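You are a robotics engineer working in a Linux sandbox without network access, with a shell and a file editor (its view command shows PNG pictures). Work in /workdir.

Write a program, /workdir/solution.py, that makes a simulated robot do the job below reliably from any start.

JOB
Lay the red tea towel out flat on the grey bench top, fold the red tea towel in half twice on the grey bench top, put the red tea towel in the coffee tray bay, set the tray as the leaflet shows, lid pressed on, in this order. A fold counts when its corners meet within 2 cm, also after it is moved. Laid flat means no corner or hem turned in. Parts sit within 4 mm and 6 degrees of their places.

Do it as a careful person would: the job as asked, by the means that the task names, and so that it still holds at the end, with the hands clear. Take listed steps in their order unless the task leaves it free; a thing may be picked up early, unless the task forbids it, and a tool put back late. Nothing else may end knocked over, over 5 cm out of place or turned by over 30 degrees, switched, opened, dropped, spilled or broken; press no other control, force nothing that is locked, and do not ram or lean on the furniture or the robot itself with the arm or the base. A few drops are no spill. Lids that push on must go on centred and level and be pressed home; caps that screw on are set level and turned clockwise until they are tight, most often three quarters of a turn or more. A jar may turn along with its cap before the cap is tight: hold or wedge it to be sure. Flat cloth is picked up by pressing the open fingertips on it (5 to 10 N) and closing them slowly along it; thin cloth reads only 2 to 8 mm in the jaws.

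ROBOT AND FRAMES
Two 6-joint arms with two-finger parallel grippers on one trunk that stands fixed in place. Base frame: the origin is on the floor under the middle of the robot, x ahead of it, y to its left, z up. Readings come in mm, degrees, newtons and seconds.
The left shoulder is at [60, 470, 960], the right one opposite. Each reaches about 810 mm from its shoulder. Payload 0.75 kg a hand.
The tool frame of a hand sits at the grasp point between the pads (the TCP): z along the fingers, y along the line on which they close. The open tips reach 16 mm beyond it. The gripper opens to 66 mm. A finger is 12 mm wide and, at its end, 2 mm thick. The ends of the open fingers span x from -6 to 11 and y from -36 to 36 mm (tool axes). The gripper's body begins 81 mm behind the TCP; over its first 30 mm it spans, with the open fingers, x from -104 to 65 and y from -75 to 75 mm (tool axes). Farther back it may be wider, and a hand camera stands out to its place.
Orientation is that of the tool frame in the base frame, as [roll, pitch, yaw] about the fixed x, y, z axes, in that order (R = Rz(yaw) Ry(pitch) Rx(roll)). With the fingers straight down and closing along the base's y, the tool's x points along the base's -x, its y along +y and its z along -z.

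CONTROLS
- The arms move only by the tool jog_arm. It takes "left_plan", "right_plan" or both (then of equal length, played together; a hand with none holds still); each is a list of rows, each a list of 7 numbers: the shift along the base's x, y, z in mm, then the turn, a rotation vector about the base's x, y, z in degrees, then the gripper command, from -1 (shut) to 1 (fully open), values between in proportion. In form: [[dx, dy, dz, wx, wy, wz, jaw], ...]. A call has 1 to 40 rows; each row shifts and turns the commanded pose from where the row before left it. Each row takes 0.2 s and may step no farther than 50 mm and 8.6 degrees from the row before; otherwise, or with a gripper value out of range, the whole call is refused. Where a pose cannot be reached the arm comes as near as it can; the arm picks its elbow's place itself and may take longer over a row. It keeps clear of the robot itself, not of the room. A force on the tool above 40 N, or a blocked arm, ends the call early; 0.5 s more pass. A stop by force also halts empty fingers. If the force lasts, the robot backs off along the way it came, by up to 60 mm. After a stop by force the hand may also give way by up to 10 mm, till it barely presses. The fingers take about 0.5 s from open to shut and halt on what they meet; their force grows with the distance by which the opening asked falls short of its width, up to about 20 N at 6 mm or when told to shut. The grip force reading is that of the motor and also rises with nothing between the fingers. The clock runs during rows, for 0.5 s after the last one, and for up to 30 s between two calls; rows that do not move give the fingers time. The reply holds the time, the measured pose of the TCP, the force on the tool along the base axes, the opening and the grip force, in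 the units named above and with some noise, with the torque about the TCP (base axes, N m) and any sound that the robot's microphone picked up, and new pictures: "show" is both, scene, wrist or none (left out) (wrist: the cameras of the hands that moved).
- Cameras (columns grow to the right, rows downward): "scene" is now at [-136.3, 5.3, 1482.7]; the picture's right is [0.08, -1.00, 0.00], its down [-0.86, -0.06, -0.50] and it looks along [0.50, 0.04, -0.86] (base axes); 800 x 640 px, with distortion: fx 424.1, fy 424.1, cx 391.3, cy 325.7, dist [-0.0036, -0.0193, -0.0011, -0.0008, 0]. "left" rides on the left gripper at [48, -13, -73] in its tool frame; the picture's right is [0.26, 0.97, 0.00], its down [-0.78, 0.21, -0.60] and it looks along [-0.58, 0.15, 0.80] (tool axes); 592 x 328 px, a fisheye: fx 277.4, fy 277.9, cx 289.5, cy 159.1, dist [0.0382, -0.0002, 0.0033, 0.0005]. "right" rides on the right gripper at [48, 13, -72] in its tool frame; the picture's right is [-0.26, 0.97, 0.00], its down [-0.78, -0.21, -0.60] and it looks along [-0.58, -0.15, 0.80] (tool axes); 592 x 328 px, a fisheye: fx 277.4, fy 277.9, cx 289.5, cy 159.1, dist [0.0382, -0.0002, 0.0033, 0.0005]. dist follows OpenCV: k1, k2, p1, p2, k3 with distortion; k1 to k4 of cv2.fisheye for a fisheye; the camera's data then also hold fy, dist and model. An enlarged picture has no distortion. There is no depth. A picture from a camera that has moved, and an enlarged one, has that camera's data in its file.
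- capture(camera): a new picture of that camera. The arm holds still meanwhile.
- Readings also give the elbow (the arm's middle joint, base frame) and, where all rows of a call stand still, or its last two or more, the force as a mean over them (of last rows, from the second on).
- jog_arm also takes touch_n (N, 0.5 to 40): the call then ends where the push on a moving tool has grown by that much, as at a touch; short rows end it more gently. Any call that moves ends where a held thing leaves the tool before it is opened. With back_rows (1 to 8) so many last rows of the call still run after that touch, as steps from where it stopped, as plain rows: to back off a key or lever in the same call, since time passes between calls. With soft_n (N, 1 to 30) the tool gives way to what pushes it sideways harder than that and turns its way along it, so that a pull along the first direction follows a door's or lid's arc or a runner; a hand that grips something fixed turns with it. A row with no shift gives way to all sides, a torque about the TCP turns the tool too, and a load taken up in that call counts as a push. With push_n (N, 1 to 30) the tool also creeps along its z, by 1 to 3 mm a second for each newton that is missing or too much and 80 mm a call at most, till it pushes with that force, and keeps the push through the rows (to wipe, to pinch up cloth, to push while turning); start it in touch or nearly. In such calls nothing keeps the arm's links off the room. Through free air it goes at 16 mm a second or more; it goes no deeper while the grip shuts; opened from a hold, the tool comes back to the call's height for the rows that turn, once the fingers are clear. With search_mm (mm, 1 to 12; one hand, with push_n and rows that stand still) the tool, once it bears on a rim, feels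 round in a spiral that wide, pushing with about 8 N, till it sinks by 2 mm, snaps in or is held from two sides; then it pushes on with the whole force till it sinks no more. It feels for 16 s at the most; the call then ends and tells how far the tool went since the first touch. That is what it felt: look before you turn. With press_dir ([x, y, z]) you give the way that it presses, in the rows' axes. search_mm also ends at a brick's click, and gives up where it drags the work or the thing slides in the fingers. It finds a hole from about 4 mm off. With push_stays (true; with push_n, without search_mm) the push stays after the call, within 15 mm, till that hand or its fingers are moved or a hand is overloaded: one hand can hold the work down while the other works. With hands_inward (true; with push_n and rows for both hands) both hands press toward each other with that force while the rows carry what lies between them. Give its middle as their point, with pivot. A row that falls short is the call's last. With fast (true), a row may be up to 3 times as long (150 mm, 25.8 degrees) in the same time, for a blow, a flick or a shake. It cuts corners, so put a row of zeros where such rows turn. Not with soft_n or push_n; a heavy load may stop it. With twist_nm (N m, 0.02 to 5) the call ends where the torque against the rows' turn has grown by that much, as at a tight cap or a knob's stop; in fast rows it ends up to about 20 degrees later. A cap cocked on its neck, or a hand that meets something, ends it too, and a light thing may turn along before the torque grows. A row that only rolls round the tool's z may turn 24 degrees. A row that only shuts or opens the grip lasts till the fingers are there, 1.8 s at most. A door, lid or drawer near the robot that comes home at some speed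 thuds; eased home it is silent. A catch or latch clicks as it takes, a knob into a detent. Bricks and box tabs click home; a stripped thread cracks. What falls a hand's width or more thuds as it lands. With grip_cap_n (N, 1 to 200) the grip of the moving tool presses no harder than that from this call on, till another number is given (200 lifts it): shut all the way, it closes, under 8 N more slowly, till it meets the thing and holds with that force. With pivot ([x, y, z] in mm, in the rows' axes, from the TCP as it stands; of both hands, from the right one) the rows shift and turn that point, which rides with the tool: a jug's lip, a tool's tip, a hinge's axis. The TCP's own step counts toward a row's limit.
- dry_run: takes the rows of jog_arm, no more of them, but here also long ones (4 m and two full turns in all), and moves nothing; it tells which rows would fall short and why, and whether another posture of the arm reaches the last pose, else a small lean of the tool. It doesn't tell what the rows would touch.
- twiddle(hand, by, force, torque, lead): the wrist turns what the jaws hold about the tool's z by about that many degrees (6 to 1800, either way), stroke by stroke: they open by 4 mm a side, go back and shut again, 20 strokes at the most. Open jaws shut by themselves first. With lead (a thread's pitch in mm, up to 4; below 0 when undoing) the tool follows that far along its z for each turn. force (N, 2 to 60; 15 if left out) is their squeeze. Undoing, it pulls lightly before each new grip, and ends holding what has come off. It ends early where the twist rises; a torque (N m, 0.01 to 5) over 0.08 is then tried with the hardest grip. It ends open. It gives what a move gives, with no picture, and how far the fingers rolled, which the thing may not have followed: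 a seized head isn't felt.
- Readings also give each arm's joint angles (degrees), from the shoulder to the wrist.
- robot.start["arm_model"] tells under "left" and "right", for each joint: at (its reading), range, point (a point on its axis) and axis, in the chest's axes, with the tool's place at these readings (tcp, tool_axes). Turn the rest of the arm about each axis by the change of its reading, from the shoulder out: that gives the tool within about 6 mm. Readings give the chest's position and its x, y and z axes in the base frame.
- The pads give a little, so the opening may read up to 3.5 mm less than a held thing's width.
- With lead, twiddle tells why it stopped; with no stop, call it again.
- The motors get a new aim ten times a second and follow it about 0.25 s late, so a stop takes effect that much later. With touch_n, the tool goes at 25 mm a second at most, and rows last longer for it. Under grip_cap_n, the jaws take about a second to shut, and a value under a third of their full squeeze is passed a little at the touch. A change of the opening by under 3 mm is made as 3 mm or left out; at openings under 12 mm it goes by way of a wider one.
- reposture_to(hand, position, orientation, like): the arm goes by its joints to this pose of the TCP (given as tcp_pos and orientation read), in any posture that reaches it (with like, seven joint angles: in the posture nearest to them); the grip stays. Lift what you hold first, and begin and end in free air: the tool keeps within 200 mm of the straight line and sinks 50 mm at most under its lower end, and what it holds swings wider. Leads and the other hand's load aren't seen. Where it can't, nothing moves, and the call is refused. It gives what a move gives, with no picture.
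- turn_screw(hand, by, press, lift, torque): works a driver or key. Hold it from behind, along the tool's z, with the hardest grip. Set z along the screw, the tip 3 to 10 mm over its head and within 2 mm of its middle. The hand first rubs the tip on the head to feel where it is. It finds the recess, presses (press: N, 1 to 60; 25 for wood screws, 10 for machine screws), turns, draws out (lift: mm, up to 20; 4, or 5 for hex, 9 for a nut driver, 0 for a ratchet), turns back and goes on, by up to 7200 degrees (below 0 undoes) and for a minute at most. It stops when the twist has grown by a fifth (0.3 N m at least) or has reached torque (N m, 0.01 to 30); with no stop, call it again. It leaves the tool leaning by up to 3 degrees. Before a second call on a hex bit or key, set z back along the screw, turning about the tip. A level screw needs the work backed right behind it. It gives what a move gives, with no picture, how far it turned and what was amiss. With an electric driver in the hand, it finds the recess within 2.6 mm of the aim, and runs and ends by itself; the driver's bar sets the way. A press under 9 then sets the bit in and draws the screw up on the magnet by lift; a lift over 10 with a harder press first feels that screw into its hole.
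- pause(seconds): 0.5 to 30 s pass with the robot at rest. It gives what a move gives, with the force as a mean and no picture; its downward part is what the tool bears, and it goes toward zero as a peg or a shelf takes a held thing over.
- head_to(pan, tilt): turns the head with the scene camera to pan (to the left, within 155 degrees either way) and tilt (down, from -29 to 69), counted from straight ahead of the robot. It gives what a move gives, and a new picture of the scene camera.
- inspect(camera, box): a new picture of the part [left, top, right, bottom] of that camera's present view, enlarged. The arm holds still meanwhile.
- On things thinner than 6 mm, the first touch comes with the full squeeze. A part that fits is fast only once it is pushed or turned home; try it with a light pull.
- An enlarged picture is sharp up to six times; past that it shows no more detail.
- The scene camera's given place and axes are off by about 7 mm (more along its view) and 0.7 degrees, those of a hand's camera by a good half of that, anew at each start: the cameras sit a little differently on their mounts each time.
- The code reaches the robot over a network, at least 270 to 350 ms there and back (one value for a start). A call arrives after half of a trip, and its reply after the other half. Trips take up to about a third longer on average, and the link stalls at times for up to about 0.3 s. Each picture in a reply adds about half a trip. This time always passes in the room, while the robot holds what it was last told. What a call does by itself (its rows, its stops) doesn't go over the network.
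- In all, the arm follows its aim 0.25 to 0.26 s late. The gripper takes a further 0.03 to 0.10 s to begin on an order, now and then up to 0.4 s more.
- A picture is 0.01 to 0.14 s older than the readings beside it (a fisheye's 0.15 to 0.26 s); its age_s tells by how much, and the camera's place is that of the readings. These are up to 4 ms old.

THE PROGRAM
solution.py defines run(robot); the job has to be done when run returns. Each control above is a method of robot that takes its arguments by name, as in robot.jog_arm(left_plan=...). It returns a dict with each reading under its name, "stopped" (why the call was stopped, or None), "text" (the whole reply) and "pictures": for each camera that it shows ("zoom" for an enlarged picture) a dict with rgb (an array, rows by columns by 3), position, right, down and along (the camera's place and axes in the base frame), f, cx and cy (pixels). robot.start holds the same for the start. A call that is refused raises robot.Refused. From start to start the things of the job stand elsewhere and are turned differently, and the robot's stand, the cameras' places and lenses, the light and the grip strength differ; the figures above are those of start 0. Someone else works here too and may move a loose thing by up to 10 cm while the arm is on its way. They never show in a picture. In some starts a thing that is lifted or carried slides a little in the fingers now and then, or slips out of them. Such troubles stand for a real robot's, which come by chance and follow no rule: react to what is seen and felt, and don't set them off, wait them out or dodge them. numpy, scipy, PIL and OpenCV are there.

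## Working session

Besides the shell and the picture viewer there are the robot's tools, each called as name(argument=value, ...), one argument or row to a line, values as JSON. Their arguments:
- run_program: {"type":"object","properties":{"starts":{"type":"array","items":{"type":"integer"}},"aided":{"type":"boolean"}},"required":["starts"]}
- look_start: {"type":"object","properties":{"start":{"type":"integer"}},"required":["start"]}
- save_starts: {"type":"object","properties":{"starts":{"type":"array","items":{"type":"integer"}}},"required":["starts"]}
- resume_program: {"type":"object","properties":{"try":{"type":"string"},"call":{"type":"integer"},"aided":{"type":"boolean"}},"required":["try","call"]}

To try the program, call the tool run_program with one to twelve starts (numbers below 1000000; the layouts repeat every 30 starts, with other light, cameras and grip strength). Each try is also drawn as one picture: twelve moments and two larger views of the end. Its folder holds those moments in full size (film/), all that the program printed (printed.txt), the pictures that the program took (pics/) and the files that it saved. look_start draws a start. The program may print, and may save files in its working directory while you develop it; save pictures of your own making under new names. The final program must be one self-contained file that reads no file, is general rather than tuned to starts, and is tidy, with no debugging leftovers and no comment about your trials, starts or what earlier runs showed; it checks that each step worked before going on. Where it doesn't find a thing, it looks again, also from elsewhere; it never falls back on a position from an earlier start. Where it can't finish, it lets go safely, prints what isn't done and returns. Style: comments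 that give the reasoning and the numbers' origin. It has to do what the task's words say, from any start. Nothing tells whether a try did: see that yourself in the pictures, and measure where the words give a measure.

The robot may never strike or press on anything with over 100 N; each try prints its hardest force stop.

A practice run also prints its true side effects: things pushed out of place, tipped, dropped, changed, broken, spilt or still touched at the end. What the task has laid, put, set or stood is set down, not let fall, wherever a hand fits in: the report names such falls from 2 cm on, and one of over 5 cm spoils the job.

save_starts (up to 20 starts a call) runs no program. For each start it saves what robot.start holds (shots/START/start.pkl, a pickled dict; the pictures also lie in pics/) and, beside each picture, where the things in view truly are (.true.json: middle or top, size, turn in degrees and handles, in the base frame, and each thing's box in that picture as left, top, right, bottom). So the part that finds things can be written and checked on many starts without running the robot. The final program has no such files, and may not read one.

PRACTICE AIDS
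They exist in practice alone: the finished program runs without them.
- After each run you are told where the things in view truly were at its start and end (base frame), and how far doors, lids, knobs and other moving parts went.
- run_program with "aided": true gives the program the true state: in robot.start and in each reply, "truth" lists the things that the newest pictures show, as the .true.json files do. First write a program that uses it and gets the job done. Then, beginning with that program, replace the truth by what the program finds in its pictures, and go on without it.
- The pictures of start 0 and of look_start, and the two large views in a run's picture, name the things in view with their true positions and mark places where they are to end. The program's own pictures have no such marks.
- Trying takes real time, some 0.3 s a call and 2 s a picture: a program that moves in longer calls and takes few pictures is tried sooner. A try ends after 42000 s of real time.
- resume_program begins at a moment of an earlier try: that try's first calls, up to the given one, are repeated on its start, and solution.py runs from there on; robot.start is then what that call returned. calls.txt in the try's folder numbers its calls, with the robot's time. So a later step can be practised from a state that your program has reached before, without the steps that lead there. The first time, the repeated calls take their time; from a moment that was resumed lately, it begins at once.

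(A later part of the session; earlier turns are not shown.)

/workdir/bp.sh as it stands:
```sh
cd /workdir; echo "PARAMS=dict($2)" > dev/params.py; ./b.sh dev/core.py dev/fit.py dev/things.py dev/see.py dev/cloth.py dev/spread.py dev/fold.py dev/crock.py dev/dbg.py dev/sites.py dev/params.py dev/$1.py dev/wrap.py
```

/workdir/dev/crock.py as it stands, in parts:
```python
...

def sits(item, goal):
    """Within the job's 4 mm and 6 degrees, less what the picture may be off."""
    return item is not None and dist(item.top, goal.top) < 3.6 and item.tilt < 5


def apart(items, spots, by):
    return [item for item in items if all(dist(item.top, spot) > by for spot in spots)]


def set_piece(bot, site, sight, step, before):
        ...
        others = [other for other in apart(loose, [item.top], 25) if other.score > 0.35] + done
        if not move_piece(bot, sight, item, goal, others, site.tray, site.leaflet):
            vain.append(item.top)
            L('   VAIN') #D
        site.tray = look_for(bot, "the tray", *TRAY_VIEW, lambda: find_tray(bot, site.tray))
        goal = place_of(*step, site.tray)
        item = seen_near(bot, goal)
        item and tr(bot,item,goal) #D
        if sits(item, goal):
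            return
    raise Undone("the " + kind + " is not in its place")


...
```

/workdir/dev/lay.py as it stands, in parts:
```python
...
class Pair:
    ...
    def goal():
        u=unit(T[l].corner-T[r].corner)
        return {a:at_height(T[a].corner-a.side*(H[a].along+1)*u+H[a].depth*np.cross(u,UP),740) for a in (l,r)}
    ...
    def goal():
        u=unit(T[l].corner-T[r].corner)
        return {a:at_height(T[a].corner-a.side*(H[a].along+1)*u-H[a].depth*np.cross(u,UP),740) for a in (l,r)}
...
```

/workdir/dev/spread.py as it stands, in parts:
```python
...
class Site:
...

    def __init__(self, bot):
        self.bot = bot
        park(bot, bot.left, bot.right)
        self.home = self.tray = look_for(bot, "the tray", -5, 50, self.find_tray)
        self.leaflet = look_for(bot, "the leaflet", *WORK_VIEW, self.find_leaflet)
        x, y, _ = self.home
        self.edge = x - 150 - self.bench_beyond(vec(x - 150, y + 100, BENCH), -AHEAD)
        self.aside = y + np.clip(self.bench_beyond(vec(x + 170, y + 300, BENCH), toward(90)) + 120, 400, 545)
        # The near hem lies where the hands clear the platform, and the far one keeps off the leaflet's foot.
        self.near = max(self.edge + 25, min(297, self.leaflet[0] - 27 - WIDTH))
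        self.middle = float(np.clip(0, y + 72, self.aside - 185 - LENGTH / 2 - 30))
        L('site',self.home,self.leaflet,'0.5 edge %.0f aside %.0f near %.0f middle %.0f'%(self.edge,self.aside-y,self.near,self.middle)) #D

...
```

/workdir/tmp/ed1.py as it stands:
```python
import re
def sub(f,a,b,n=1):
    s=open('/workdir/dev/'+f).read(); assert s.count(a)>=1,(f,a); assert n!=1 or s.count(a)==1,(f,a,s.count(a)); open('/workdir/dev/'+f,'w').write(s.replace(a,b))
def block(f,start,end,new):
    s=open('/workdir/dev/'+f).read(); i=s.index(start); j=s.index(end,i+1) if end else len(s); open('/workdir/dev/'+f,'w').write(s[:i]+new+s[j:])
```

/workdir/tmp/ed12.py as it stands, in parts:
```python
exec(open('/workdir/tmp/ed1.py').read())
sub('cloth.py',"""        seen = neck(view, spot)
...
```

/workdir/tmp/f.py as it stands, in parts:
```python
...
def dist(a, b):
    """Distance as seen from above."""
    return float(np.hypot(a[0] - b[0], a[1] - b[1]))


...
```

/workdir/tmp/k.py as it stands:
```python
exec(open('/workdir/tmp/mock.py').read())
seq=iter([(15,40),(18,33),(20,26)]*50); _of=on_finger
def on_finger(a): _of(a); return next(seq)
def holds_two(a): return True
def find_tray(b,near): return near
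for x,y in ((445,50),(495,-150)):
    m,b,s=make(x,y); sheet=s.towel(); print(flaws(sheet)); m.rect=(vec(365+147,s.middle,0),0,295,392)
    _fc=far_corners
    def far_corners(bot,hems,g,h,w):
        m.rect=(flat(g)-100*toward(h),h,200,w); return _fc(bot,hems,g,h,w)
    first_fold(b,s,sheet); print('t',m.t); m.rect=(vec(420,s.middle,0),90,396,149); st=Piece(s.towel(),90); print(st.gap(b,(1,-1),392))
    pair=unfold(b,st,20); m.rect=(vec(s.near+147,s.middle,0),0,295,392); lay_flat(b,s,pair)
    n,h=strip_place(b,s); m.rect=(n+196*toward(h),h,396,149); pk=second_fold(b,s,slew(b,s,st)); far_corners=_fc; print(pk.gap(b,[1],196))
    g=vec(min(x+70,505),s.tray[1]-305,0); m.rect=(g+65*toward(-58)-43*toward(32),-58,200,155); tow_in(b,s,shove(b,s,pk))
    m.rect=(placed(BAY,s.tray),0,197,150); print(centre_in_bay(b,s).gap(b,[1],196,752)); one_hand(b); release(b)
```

```bash
cd /workdir && sed -n '/STOWED/,$p' runs/167_start14/log.txt | sed -E 's/ +/ /g' | cut -c1-150
```

```text
341 STOWED 695.5
345 tray w 5.8
 tray 0.73 [406.9 194. 0.1]
 tray seen [406.9 194. 0.1]
355 tray w 5.8
 tray 0.75 [405.7 17.5 -1. ]
 tray seen [405.7 17.5 -1. ]
 tray 0.73 [408.9 12.9 -0.9]
scene [408.9 13. -0.9 1.7] 0.73
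leaflet 0.47
 plan cost [1.8 1.5 0.2 0.4 0.4 0.4]
367 sugar pot ===== t=750 wh0.76 su0.66 wh0.59 bl0.58 bl0.58 li0.50 mi0.41
 seen 0.61 [-1.7 0.2 1.6 0.4 -0. ]
 plan [17.6 20. 48.1 65. ]
 first 0.49 [-10.3 5.1 1.3 0.4 0.4] [-2.5 3.5 8.7 -0.1 -0.3 0.6]
 second 0.50 [-0.9 1.2 0.2 0.1 1.5]
 at grip [-0.3 2.3 0. ]
377 gripped 775.8 r p [ 447.1 -249. 798.8] F [ 1.6 -0.3 3.2] w 49.3 32.7
 sight 0.27 [13.4 -5.6 2.3] [1.2 1.2 0.2]
 sight 0.24 [14.1 -5.9 1.1] [ 1.2 1.4 -0.2]
 hand 0.49 scene 0.30 [ 0.4 0.1 0.8 -0. 0.3] [-0.6 -0.1 -0.9 -1.6 -0.2]
 true [ 0.6 -1. 25.5] tilt 0 1 ERR [1.3 0.6 0.7]
402 down 1.8 26:2.3 24:2.9 19:1.2 17:1.7 16:1.7 16:1.3 14:1.9 14:2.1 15:1.0 14:1.6 13:1.6 12:0.5 9:1.5 9:1.5 9:0.5 5:0.6 2:0.7 2:0.4
 tray 0.72 [408.9 13.1 -0.9]
 seen 0.64 [-1.1 0. 1.9 -0.5 -0.3]
408 lid ===== t=826 wh0.77 bl0.58 wh0.58 bl0.57 mi0.49 li0.45
 seen 0.54 [-0.9 -0.4 0.7 1.3 -7.8]
 plan [17.6 20. 41. 65. ]
 first 0.47 [-9. 2.7 -2.2 -0.1 0.2] [-2.5 3.5 8.6 -0.1 -0.3 0.6]
 second 0.36 [-0.3 2.8 2.1 0.8 1.5]
 at grip [-1.3 -0.4 -0.1]
418 gripped 848.3 r p [ 390. -333.8 776.6] F [ 0.4 -0.3 3. ] w 17.8 33.3
 sight 0.23 [13.8 -5.9 1.7] [ 1.2 1.4 -0. ]
 sight 0.23 [13.9 -6. 1.1] [ 1.1 1.3 -0.2]
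 hand 0.40 scene 0.16 [-0.4 -0. 0.3 -1. -0.7] [-0.9 1.2 -1.1 0.8 -0.5]
 true [-1.4 0. 20.8] [820.0, 851.0] tilt 2 1 ERR [0.4 1.9 1.1]
435 down 2.7 22:2.3 21:2.8 16:2.4 11:0.9 10:2.0 8:0.7 5:0.8 4:1.9 4:2.5 3:3.7
 touch 14:1.1 10:0.7 8:3.3 7:1.1 3:0.7 3:1.7 3:1.4 2:0.9 [0.4 0.6 7.5]
 STOP 455 stopped in row 6 (right hand): the force on the tool passed its limit at 40 N (the readings are from
 press [ 0.4 -1.7 3.2] [-0.4 -1.6 0.3]
 tray 0.72 [408.9 13.1 -0.9]
 seen 0.43 [-1.5 0.5 2.5 -1.1 -0.5]
460 milk flask ===== t=916 wh0.76 bl0.59 bl0.58 wh0.57 mi0.49 li0.35
 seen 0.44 [-1.2 0.1 0.7 0.7 -0.3]
 plan [17.6 20. 42.5 59.4]
 first 0.35 [-11.3 5.1 -3.1 -4.7 2.5] [-2.5 3.1 8.6 -0.1 -0.3 0.6]
 second 0.41 [-1.4 1.8 4.3 2.3 -0.4]
 at grip [-0.3 -0.8 2.1]
471 gripped 940.5 r p [ 518. -268.5 815.4] F [ 1.1 -0.5 5.5] w 35.5 32.6
 sight 0.27 [11.5 -7.3 0.8] [ 1.5 1.2 -0.3]
 sight 0.28 [13.1 -7.2 0.6] [ 1.3 1.4 -0.6]
 hand 0.36 scene 0.26 [ 0.4 -0.4 0.8 -0. -0.3] [-1.1 0.1 1.3 2. -0.5]
 true [-0.4 2. 26. ] tilt 1 1 ERR [ 0.5 -1.2 2.3]
487 down 2.1 28:1.4 24:1.9 20:1.2 16:1.1 11:1.9 10:0.9 8:0.4 3:0.8 2:1.0
 tray 0.69 [409. 13.1 -0.9]
 seen 0.53 [-4. 0.7 6. 0.6 -0.4]
493 milk flask ===== t=978 wh0.75 bl0.59 wh0.58 bl0.57 mi0.56 li0.37
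 plan [17.6 20. 59.7 59.4]
 first 0.38 [-5.7 2.6 -6. -1.3 0.4] [-2.3 3.7 8.1 -0.1 -0.2 0.5]
 second 0.39 [-2.1 1.5 -0.8 -0.6 0.2]
 at grip [-0. 0.1 -2.6]
502 gripped 1000.9 r p [ 468.6 -120.6 807.4] F [0.5 0.2 3.9] w 39.2 33.0
 sight 0.26 [12. -6.9 0.3] [ 1.5 1.2 -0.3]
 sight 0.25 [12.3 -5.8 0.1] [ 1.5 1.4 -0.4]
 hand 0.36 scene 0.27 [-0.9 -0.7 -1.7 0.4 0.6] [-2.4 0.7 -1. -0.3 0.1]
 true [-3.4 -1. 21. ] tilt 1 1 ERR [0.9 0.2 0.9]
521 down 10.3 22:3.5 18:1.8 15:2.0 13:1.3 13:1.6 13:1.8 13:0.5 11:0.9 11:2.5 11:1.8 10:1.8 10:1.8 10:0.7
 sight 0.25 [12.3 -6.2 0.2] [ 1.4 1.5 -0.5]
 hand 0.32 scene 0.23 [ 1.3 -0.8 2. -4.4 -3.9] [-3.1 -0.1 -0.9 3.1 1.1]
 true [-0.4 1. 29. ] tilt 3 4 ERR [1.2 0.8 3.8]
538 down 3.2 28:1.7 27:3.1 23:2.3 19:0.9 12:3.2 12:1.0 11:2.4 9:1.8 9:0.6 8:1.6 7:1.8 3:1.7 3:1.3
 tray 0.69 [409. 13.2 -0.9]
 seen 0.53 [-4. -0.9 3.2 -0.5 -0.4]
544 milk flask ===== t=1068 wh0.76 bl0.60 wh0.58 bl0.57 mi0.54 li0.37
 plan [17.6 20. 59.6 59.4]
 first 0.42 [-9.1 5.5 -1.7 -0.5 2.4] [-2.3 3.8 9.1 -0.1 -0.2 0.4]
 second 0.39 [-0.9 -0.2 1.3 -0.2 -0.7]
 at grip [-0.3 -0.8 1.2]
553 gripped 1091.0 r p [ 465.6 -123.4 814.1] F [-2. -2.1 1.4] w 34.9 33.7
 sight 0.27 [15.6 -5.8 0.4] [ 1.5 1.3 -0.1]
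 sight 0.27 [17.3 -5.3 0.3] [ 1.3 1.4 -0.2]
 hand 0.37 scene 0.21 [-0.1 -0.3 -0.2 0.1 -0.2] [-1.5 0.1 0.7 -0.5 0.7]
 true [ 3. 2.3 29. ] tilt 0 1 ERR [-1.7 -2.3 -2.9]
570 down -1.6 26:1.3 24:3.1 20:2.1 18:2.4 14:1.5 13:0.6 6:2.4 5:1.3 1:1.8 -2:1.2
 tray 0.68 [406.7 12.9 -1.4]
 seen 0.55 [-3.7 1.3 5.2 0. -0.3]
576 milk flask ===== t=1130 wh0.71 wh0.60 bl0.58 bl0.58 mi0.55 li0.40
 plan [17.6 20. 59.9 59.5]
 first 0.41 [-6.1 4.2 -0.3 -0.9 1.3] [-2.3 3.7 8.1 -0.1 -0.2 0.5]
 second 0.41 [-3. 1. 0. -1.5 0.6]
 at grip [-3.6 -0.5 -0.1]
586 gripped 1154.8 r p [ 461.9 -122.1 816.8] F [-1. -1.9 2.2] w 35.0 33.0
 sight 0.29 [12.4 -6.9 0.1] [ 1.7 1. -0.2]
 sight 0.27 [14. -6.4 -0.2] [ 1.5 1.2 -0.5]
 hand 0.37 scene 0.25 [-0. 0.5 0.1 0.1 -0. ] [ 0.4 0.7 1.9 -0.5 0.9]
 true [ 2. 3.3 29. ] tilt 1 1 ERR [-0.5 -1. -1.8]
604 down -0.4 27:2.3 23:3.4 21:2.9 15:1.1 12:1.6 11:0.8 8:0.6 5:0.7 3:0.4 -1:0.6 -1:1.0
 tray 0.69 [405.9 12.8 -1.6]
 seen 0.53 [-3.4 0.2 5.1 0.3 -0.4]
610 blue cup ===== t=1194 wh0.72 bl0.60 bl0.59 wh0.59 li0.37
 seen 0.61 [-1.8 0.7 2.6 0.4 -0.1]
 plan [17.6 20. 54.2 71.1]
 first 0.61 [-14. 5.7 6.5 0.9 0.5] [-2.5 4. 8.3 -0.1 -0.2 0.2]
 second 0.69 [-0.8 1.2 0.8 -0.9 -0.1]
 at grip [-0.3 0.1 0.6]
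620 gripped 1217.7 r p [ 362.4 -247. 796.4] F [ 0.2 -0.3 4.5] w 51.2 32.7
 sight 0.21 [12.6 -6.3 0.4] [ 1.3 1.3 -0.7]
 sight 0.23 [14.1 -5.4 0.3] [ 0.9 1.2 -0.9]
 hand 0.58 scene 0.38 [ 0.1 -0.1 -0. 0.2 -0.5] [-1.1 -0.7 -1.9 -1. 0.3]
 true [-1. -0. 26.5] tilt 1 0 ERR [ 0.7 -0.3 1.3]
639 down 1.4 28:0.3 23:1.0 19:1.0 16:1.9 14:1.4 14:1.6 15:1.3 14:0.8 10:2.0 10:0.8 6:1.1 4:0.4 1:0.5
 tray 0.65 [406. 12.9 -1.6]
 seen 0.62 [-0.4 -0. 1.6 -0.9 -0.1]
645 white cup ===== t=1262 wh0.71 bl0.59 wh0.58 li0.39 su0.32
 seen 0.71 [-0.9 0.1 1.1 0.4 -0.3]
 plan [17.4 20. 83.7 65.6]
 first 0.65 [-10.9 2.8 3.4 0.3 1.3] [-2.7 3.4 8. -0.1 -0.2 0.5]
 second 0.61 [-1.2 0.7 0.1 0. -0.4]
 at grip [-1. 0.4 -0.3]
657 gripped 1287.6 r p [ 279.7 -247. 795.2] F [0.2 1.5 1.7] w 50.7 32.6
 sight 0.23 [11.6 -5.4 0.4] [ 1.1 1. -0.5]
 sight 0.23 [12.9 -6.7 -0.4] [ 1.1 1. -0.9]
 hand 0.49 scene 0.39 [0.1 0.5 0. 0.2 0.6] [-1. -0.3 -2.1 -1.2 0.3]
 true [-0.7 1. 25.5] tilt 0 1 ERR [ 0.7 -0.3 1. ]
671 down 1.2 27:0.6 23:0.2 18:0.1 14:0.5 10:0.4 6:0.4 3:0.8 1:0.2
 tray 0.61 [406. 12.9 -1.6]
 seen 0.66 [-1.5 0.3 2.4 -0.4 -0.2]
677 white cup ===== t=1323 bl0.59 wh0.59 li0.41 su0.31
 seen 0.68 [-2.3 0.8 2. 1. -0.2]
 plan [17.6 20. 33.7 78.1]
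 first 0.69 [-12.4 6.3 4.1 0.6 1.6] [-2.2 4.1 8.6 -0.1 -0.2 0.3]
 second 0.65 [-0.2 1.1 0.4 -0.4 -0.3]
 at grip [-1.3 1.1 -1. ]
688 gripped 1346.9 r p [ 519.8 -345.9 795.1] F [0.5 0.5 1.4] w 51.2 32.7
 sight 0.17 [12.2 -4.3 -0.1] [ 0.7 1.2 -0.6]
 sight 0.18 [13.9 -4. -0.6] [ 0.4 1.8 -0.9]
 hand 0.48 scene 0.40 [ 0.1 0.5 0.2 -0.3 0. ] [-1.2 -0.4 -1.8 -1.5 0.5]
 true [-0.6 -0.4 24.5] tilt 1 1 ERR [ 0.9 -0.7 0.9]
703 down 0.2 25:1.5 22:1.6 16:2.1 16:1.1 13:1.1 9:0.6 4:0.8 0:0.4 0:0.6
 tray 0.57 [406. 13. -1.6]
 seen 0.69 [-0.1 0.4 1.2 -1. -0.2]
709 blue cup ===== t=1391 bl0.61 li0.41 su0.36
 seen 0.68 [-0.1 -0.2 -0.1 -1.4 -1.9]
 plan [17.4 20. 71.9 73. ]
 first 0.69 [-8.9 0.3 0. -0.2 1.9] [-2.8 3.5 8.6 -0.1 -0.3 0.6]
 second 0.69 [-0.6 1.3 0.2 0.1 0.2]
 at grip [-2.4 -0.7 -2.1]
722 gripped 1417.0 r p [ 272.7 -330.2 792.7] F [0.4 0.3 1.1] w 50.9 32.8
 sight 0.19 [12.8 -3.9 -1.2] [-0.1 1.7 -0.3]
 sight 0.17 [13.9 -5.2 -0.3] [ 0. 1.5 -0.9]
 hand 0.63 scene 0.36 [-0.2 0.3 -0.6 0.1 0.3] [-0.9 -0.6 -1.9 -1.4 -0.4]
 true [-2.3 -0.4 26.5] tilt 0 1 ERR [ 1. -0.4 0.4]
736 down -0.3 27:1.2 22:1.7 19:0.7 15:0.8 10:0.3 5:0.8 3:1.3 -0:1.0
 tray 0.52 [406. 13. -1.6]
 seen 0.62 [ 0.2 -0.1 1.6 -0.6 -0.1]
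ALL DONE 1455.1
 seen 0.29 [-0.4 0.6 2.4 -5.4 0.1]
 seen 0.46 [-1.6 0.6 2.8 -1.1 -0.2]
 seen 0.53 [-2.2 0.1 3.8 -0.2 -0.3]
 seen 0.62 [-0.3 -0. 1.4 -0.8 -0.2]
 seen 0.66 [-0.4 0.1 1. -0.8 -0.2]
 seen 0.70 [-0.2 0.4 1.4 -0.9 -0.2]
 seen 0.61 [ 0.5 -0.2 1.1 -0.6 -0. ]
```

```bash
cd /workdir && cat dev/things.py && cat dev/fit.py | sed -n 60,150p
```

```text
# ---------------------------------------------------------------------------
# Finding the tray, the leaflet and the crockery
# ---------------------------------------------------------------------------

BENCH = 740.0
PLATFORM = 200, 835     # the front edge and the top of what the robot stands on
# The tray in its own axes (x across it, y toward the bay), measured in enlarged pictures.
TRAY_FLOOR, TRAY_RIM, RING_TOP = 745.5, 770.0, 756.0
RINGS = vec(*[(x, y, TRAY_FLOOR) for x in (77.4, 0, -77.4) for y in (-56, -134)])
BAY, BAY_HALF = vec(0, 84, TRAY_FLOOR), vec(123, 96)
TRAY_WALLS = np.concatenate([box(-128, -185, 128, 185, TRAY_RIM, 3), box(-123, -180, 123, 180, TRAY_RIM, 3),
                             *[line((-120, y, 766), (120, y, 766), 2) for y in (-12, -18)]])
TRAY_FOOT = np.concatenate([box(-123, -180, 123, 180, TRAY_FLOOR, 3),
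                            *[line((-120, y, TRAY_FLOOR), (120, y, TRAY_FLOOR), 2) for y in (-12, -18)]])
RING_EDGES = np.array([np.concatenate([circle(at_height(ring, RING_TOP), r) for r in (25.3, 30.6)]) for ring in RINGS])
TRAY_EDGES = np.concatenate([TRAY_WALLS, *RING_EDGES])
# The leaflet is 420 by 300 mm and leans back by 29 degrees. Its plan of the tray is drawn at 0.245 of life size.
LEAFLET_SLOPE = axis_of(vec(28.8, 0))
SHAPES = {"blue cup": CUP, "white cup": CUP, "sugar pot": POT, "milk flask": FLASK, "lid": LID}
FOR_RINGS = ["sugar pot", "milk flask", "blue cup", "blue cup", "white cup", "white cup"]


def standing(edges, curves):
    return lambda poses, blur: edges.support(placed(curves, poses), blur)


def search(edges, curves, poses, spread):
    """The best pose of a standing thing, and its score."""
    starts = peaks(standing(edges, curves[::2]), poses, 20, 4, 4)
    return max((refine(standing(edges, curves), start, spread) for start in starts), key=lambda r: r[1])


def on_leaflet(points):
    return BENCH * UP + points[..., :1] * LEAFLET_SLOPE + points[..., 1:2] * vec(0, 1, 0)


def on_plan(points):
    return on_leaflet(vec(66, -151.5, 0) + 0.245 * points)


LEAFLET_EDGES = np.concatenate([on_leaflet(box(0, -209, 301, 209, 0, 4)), on_leaflet(box(7, -200, 271, 200, 0, 2)),
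                                on_plan(box(-128, -185, 128, 185, 0, 2))])


def colours(view, points):
    """The picture's colours at some points, as fractions of the grey of bench and paper."""
    image = cv2.GaussianBlur(view.rgb.astype(np.float32), (0, 0), 2) + 1
    pixels = image[::4, ::4].reshape(-1, 3)
    paleness = pixels.min(1)
    grey = np.median(pixels[paleness > np.percentile(paleness, 75)], 0)
    u, v = np.moveaxis(np.clip(view.pixel(points), 0, vec(*image.shape[1::-1]) - 1).astype(int), -1, 0)
    return image[v, u] / grey


def looks_like(kind, view, tops):
    """Whether the colour just inside a vessel's mouth, or on the lid's knob, suits a kind of thing."""
    aside = {CUP: 18, POT: 18, FLASK: 9, LID: 4}[SHAPES[kind]] * unit(np.cross(UP, np.reshape(tops, (-1, 3)).mean(0) - view.position))
    seen = colours(view, np.stack([tops + aside, tops - aside]))
    r, g, b = np.moveaxis(seen.min(0) if kind == "milk flask" else seen.mean(0), -1, 0)
    plain = (b < 1.5 * r) & (r < 1.35 * b)
    return {"blue cup": b >= 1.5 * r, "white cup": plain & (g > 0.42), "sugar pot": plain & (g <= 0.42),
            "milk flask": (b < 0.5 * g) & (r < 1.45 * g), "lid": (r > 1.25 * b) & (b > 0.45 * g)}[kind]


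def read_leaflet(view, leaflet):
    """What the plan shows in each ring, or None. Taking the best match for all six at once allows for one being hidden."""
    plan = np.concatenate([on_plan(box(-128, -185, 128, 185, 0, 2)), *[on_plan(circle(ring, 23)) for ring in RINGS]])
    pose = refine(standing(Edges(view), plan), leaflet, [3, 3, 0.3])[0]
    seen = np.log(colours(view, placed(on_plan(RINGS), pose)))
    printed = {"sugar pot": (0.57, 0.43, 0.29), "milk flask": (0.59, 0.48, 0.24),
               "blue cup": (0.22, 0.27, 0.42), "white cup": (0.72, 0.7, 0.65)}
    cost = np.array([[min(np.linalg.norm(c - np.log(printed[kind])), 0.8) for c in seen] for kind in FOR_RINGS])
    kinds, rings = linear_sum_assignment(cost)
    L('   plan cost',cost[kinds,rings]*10) #D
    return [FOR_RINGS[k] for k in np.argsort(rings)] if (cost[kinds, rings] > 0.45).sum() <= 1 else None


class Item:
    """A piece of crockery: the middle of its top and the direction of its axis."""

    def __init__(self, kind, pose, score=0.0):
        self.kind, self.shape, self.pose, self.score = kind, SHAPES[kind], np.asarray(pose, float), score
        self.top, self.axis = self.pose[:3], axis_of(self.pose[3:])
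        self.foot = self.top - self.shape.height * self.axis
        self.tilt = float(np.linalg.norm(self.pose[3:]))

    def fitted(self, edges, spread, tries=2):
        return Item(self.kind, *max((refine(self.shape.score(edges), self.pose, spread) for _ in range(tries)),
                                    key=lambda r: r[1]))

    def moved(self, top, axis):
        return Item(self.kind, [*top, *tilt_of(axis)], self.score)


def survey(view, middle, half, kinds):
    """The pieces of crockery that stand or lean within a rectangle on the bench."""
    edges = Edges(view)
    spots = lattice(*[np.arange(m - h, m + h, 4) for m, h in zip(middle, half)])
    tilts = [vec(0, 0)] + [18 * toward(a)[:2] for a in range(0, 360, 45)]
    found = []
    for kind in kinds:
        shape = SHAPES[kind]
        tops = np.column_stack([spots, np.full(len(spots), TRAY_FLOOR + shape.height)])
        tops = tops[looks_like(kind, view, tops)]
        if len(tops):
            poses = np.vstack([np.column_stack([tops, np.tile(tilt, (len(tops), 1))]) for tilt in tilts])
            found += [Item(kind, pose).fitted(edges, [3, 3, 3, 6, 6], 1) for pose in peaks(shape.score(edges), poses, 12, 6, 2)]
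    items = []
    for item in sorted(found, key=lambda item: -item.score):
        taken = [other for other in items if other.kind == item.kind]
        if (item.score > 0.28 and item.tilt < 38 and len(taken) < max(1, FOR_RINGS.count(item.kind))
                and all(dist(item.top, other.top) > 25 for other in items) and looks_like(item.kind, view, item.top)):
            items.append(item)
    return items

def tilt_of(axis):
    return unit(axis[:2]) * np.degrees(np.arccos(np.clip(axis[2], -1, 1)))


class Shape:
    """A turned thing, described by (radius, depth below its top) in mm.

    From the side, `circles` show whole, `skirts` by their near half and `sides`, stretches of the profile,
    where the line of sight grazes them. From close above, the circles and the `deep` ones are all that shows."""

    def __init__(self, height, circles, skirts, sides, deep=()):
        self.height, self.circles, self.skirts, self.sides, self.deep = height, circles, skirts, sides, list(deep)
        self.radius = max(r for r, _ in circles + self.deep)

    def outline(self, poses, eye):
        """Its curves as seen from `eye`, for poses (top x, y, z, tilt toward x, y)."""
        top, axis = poses[:, :3], axis_of(poses[:, 3:])
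        above = ((eye - top) * axis).sum(1, keepdims=True)
        facing = eye - top - above * axis
        aside = np.linalg.norm(facing, axis=1, keepdims=True) + 1e-6
        facing = facing / aside
        t = np.linspace(0.05, 0.95, 10)
        if eye[2] < 1200:
            curves = [(r, depth, 2 * np.pi * (t + k) / 3) for r, depth in self.circles + self.deep for k in range(3)]
        else:
            curves = [(r, depth, np.pi * (t + k)) for r, depth in self.circles for k in range(2)]
            curves += [(r, depth, (2 * t - 1) * np.arccos(np.minimum(r / aside, 0.9))) for r, depth in self.skirts]
            for (r0, d0), (r1, d1) in self.sides:
                r, depth = r0 + t * (r1 - r0), d0 + t * (d1 - d0)
                grazing = np.arccos(np.clip((r - (r1 - r0) / (d1 - d0) * (above + depth)) / aside, -1, 1))
                curves += [(r, depth, grazing), (r, depth, -grazing)]
        local = np.stack([np.stack(np.broadcast_arrays(r * np.cos(a), r * np.sin(a), 0 * aside - depth), -1)
                          for r, depth, a in curves], 1)
        return top[:, None, None] + local @ np.stack([facing, np.cross(axis, facing), axis], 1)[:, None]

    def score(self, edges):
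        eye, (outer, _), (inner, _) = edges.view.position, *self.circles

        def merit(poses, blur):
            """Deeper curves get no credit where they pass behind the rim, whose strong edges would draw them."""
            curves, top, axis = self.outline(poses, eye), poses[:, None, None, :3], axis_of(poses[:, None, None, 3:])
            depth, above = ((top - curves) * axis).sum(-1), ((eye - top) * axis).sum(-1)
            crossing = np.linalg.norm(eye + (curves - eye) * (above / (above + depth))[..., None] - top, axis=-1)
            return edges.support(curves, blur, (depth > 5) & (inner - 1.2 < crossing) & (crossing < outer + 1.2))
        return merit


# Profiles measured in enlarged pictures.
CUP = Shape(58, [(26.9, 0.5), (23.9, 0.4)], [(23.7, 57.5)], [((26.9, 1), (23.6, 55))], [(20.7, 54)])
POT = Shape(62, [(25.3, 0.4), (22.5, 0.4)], [(23.9, 61)], [((25.3, 1), (24.3, 59))], [(21.3, 58)])
FLASK = Shape(75, [(18.6, 0.5), (15.7, 0.3)], [(23.1, 73.8)], [((16.6, 16), (24.3, 39)), ((24.3, 39), (23.6, 72))],
              [(20.5, 71), (24.3, 39)])
LID = Shape(29, [(8.8, 0.3), (26, 16)], [(26.3, 21.2), (9.1, 15), (23.3, 27.8)], [((9.1, 2), (9.1, 15))])


def line(a, b, pieces=1):
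    """A straight edge as curves of ten points each."""
    return np.linspace(a, b, 10 * pieces + 2)[1:-1].reshape(pieces, 10, -1)


def box(x0, y0, x1, y1, z, pieces=2):
    corners = vec((x0, y0, z), (x1, y0, z), (x1, y1, z), (x0, y1, z))
    return np.concatenate([line(a, b, pieces) for a, b in zip(corners, np.roll(corners, 1, 0))])


def circle(centre, radius):
    a = np.radians(np.arange(0, 360, 18)).reshape(2, 10)
    return centre + radius * np.stack([np.cos(a), np.sin(a), 0 * a], -1)


def placed(points, poses):
    """Points of a thing that stands on the bench, for poses (x, y, heading)."""
    poses = np.asarray(poses, float)
    x, y, a = (poses[..., k].reshape(poses.shape[:-1] + (1,) * (np.ndim(points) - 1)) for k in range(3))
    c, s, (px, py, pz) = np.cos(np.radians(a)), np.sin(np.radians(a)), np.moveaxis(np.asarray(points, float), -1, 0)
    return np.stack([x + c * px - s * py, y + s * px + c * py, pz + 0 * x], -1)


def peaks(score, poses, apart, count, blur):
    """The best of many poses, no two of them nearer than `apart`."""
    merit = np.concatenate([score(part, blur) for part in np.array_split(poses, len(poses) // 3000 + 1)])
    found = []
    while len(found) < count and merit.max() > 0:
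        found.append(poses[np.argmax(merit)])
        merit[np.hypot(*(poses - found[-1])[:, :2].T) < apart] = 0
    return found


def lattice(*ranges):
    return np.stack(np.meshgrid(*ranges), -1).reshape(-1, len(ranges)).astype(float)
```

```bash
cd /workdir && cat > tmp/ed13.py <<'E'
exec(open('/workdir/tmp/ed1.py').read())
block('crock.py','def sits','def apart','''def sits(item, goal, eye):
    """Within the job's 4 mm and 6 degrees, less what the picture may be off. It says little about depth, so the
    line of sight is followed to the right height; a piece that stands on its ring is 10 mm too high."""
    if item is None or item.tilt > 5 or item.top[2] > goal.top[2] + 8:
        return False
    return dist(eye + (item.top - eye) * (goal.top - eye)[2] / (item.top - eye)[2], goal.top) < 3.6


''')
sub('crock.py',"if sits(item, goal):","if sits(item, goal, bot.scene.position):")
sub('spread.py',"def __init__(self, bot):\n        self.bot = bot\n        park","def __init__(self, bot):\n        self.bot = bot\n        park")
E
python3 tmp/ed13.py; sed -i 's/^    pair=unfold.*$//' tmp/k.py; ./bp.sh main "T=1500" && timeout 500 python3 tmp/k.py | tail -12
```

```text
built
   tray seen [495. 390.   0.]
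   piece [502.2   7.1] -58  200 x 155 fill 0.999
   sight 0.03 [ 0.  -0.2 -1.6] [ 0.8 -0.2 -0.4]
   sight 0.03 [ 0.1 -0.2 -1.8] [ 1.  -0.4 -0.5]
   sight 0.03 [ 0.3  0.4 -1.3] [ 0.8 -0.7 -0.4]
     l shift [ 1.4 -0.3] level -0.2 z 740
433 HELD 3
   tray seen [495. 390.   0.]
   piece [486.1 467.3] 0  195 x 148 fill 0.997
   ends [88.7 67.3] [ 88.7 -80.7]
446    CHECK 1 true 0 (0 0 z0) 0,0 0,0
0.9879904621698707
```

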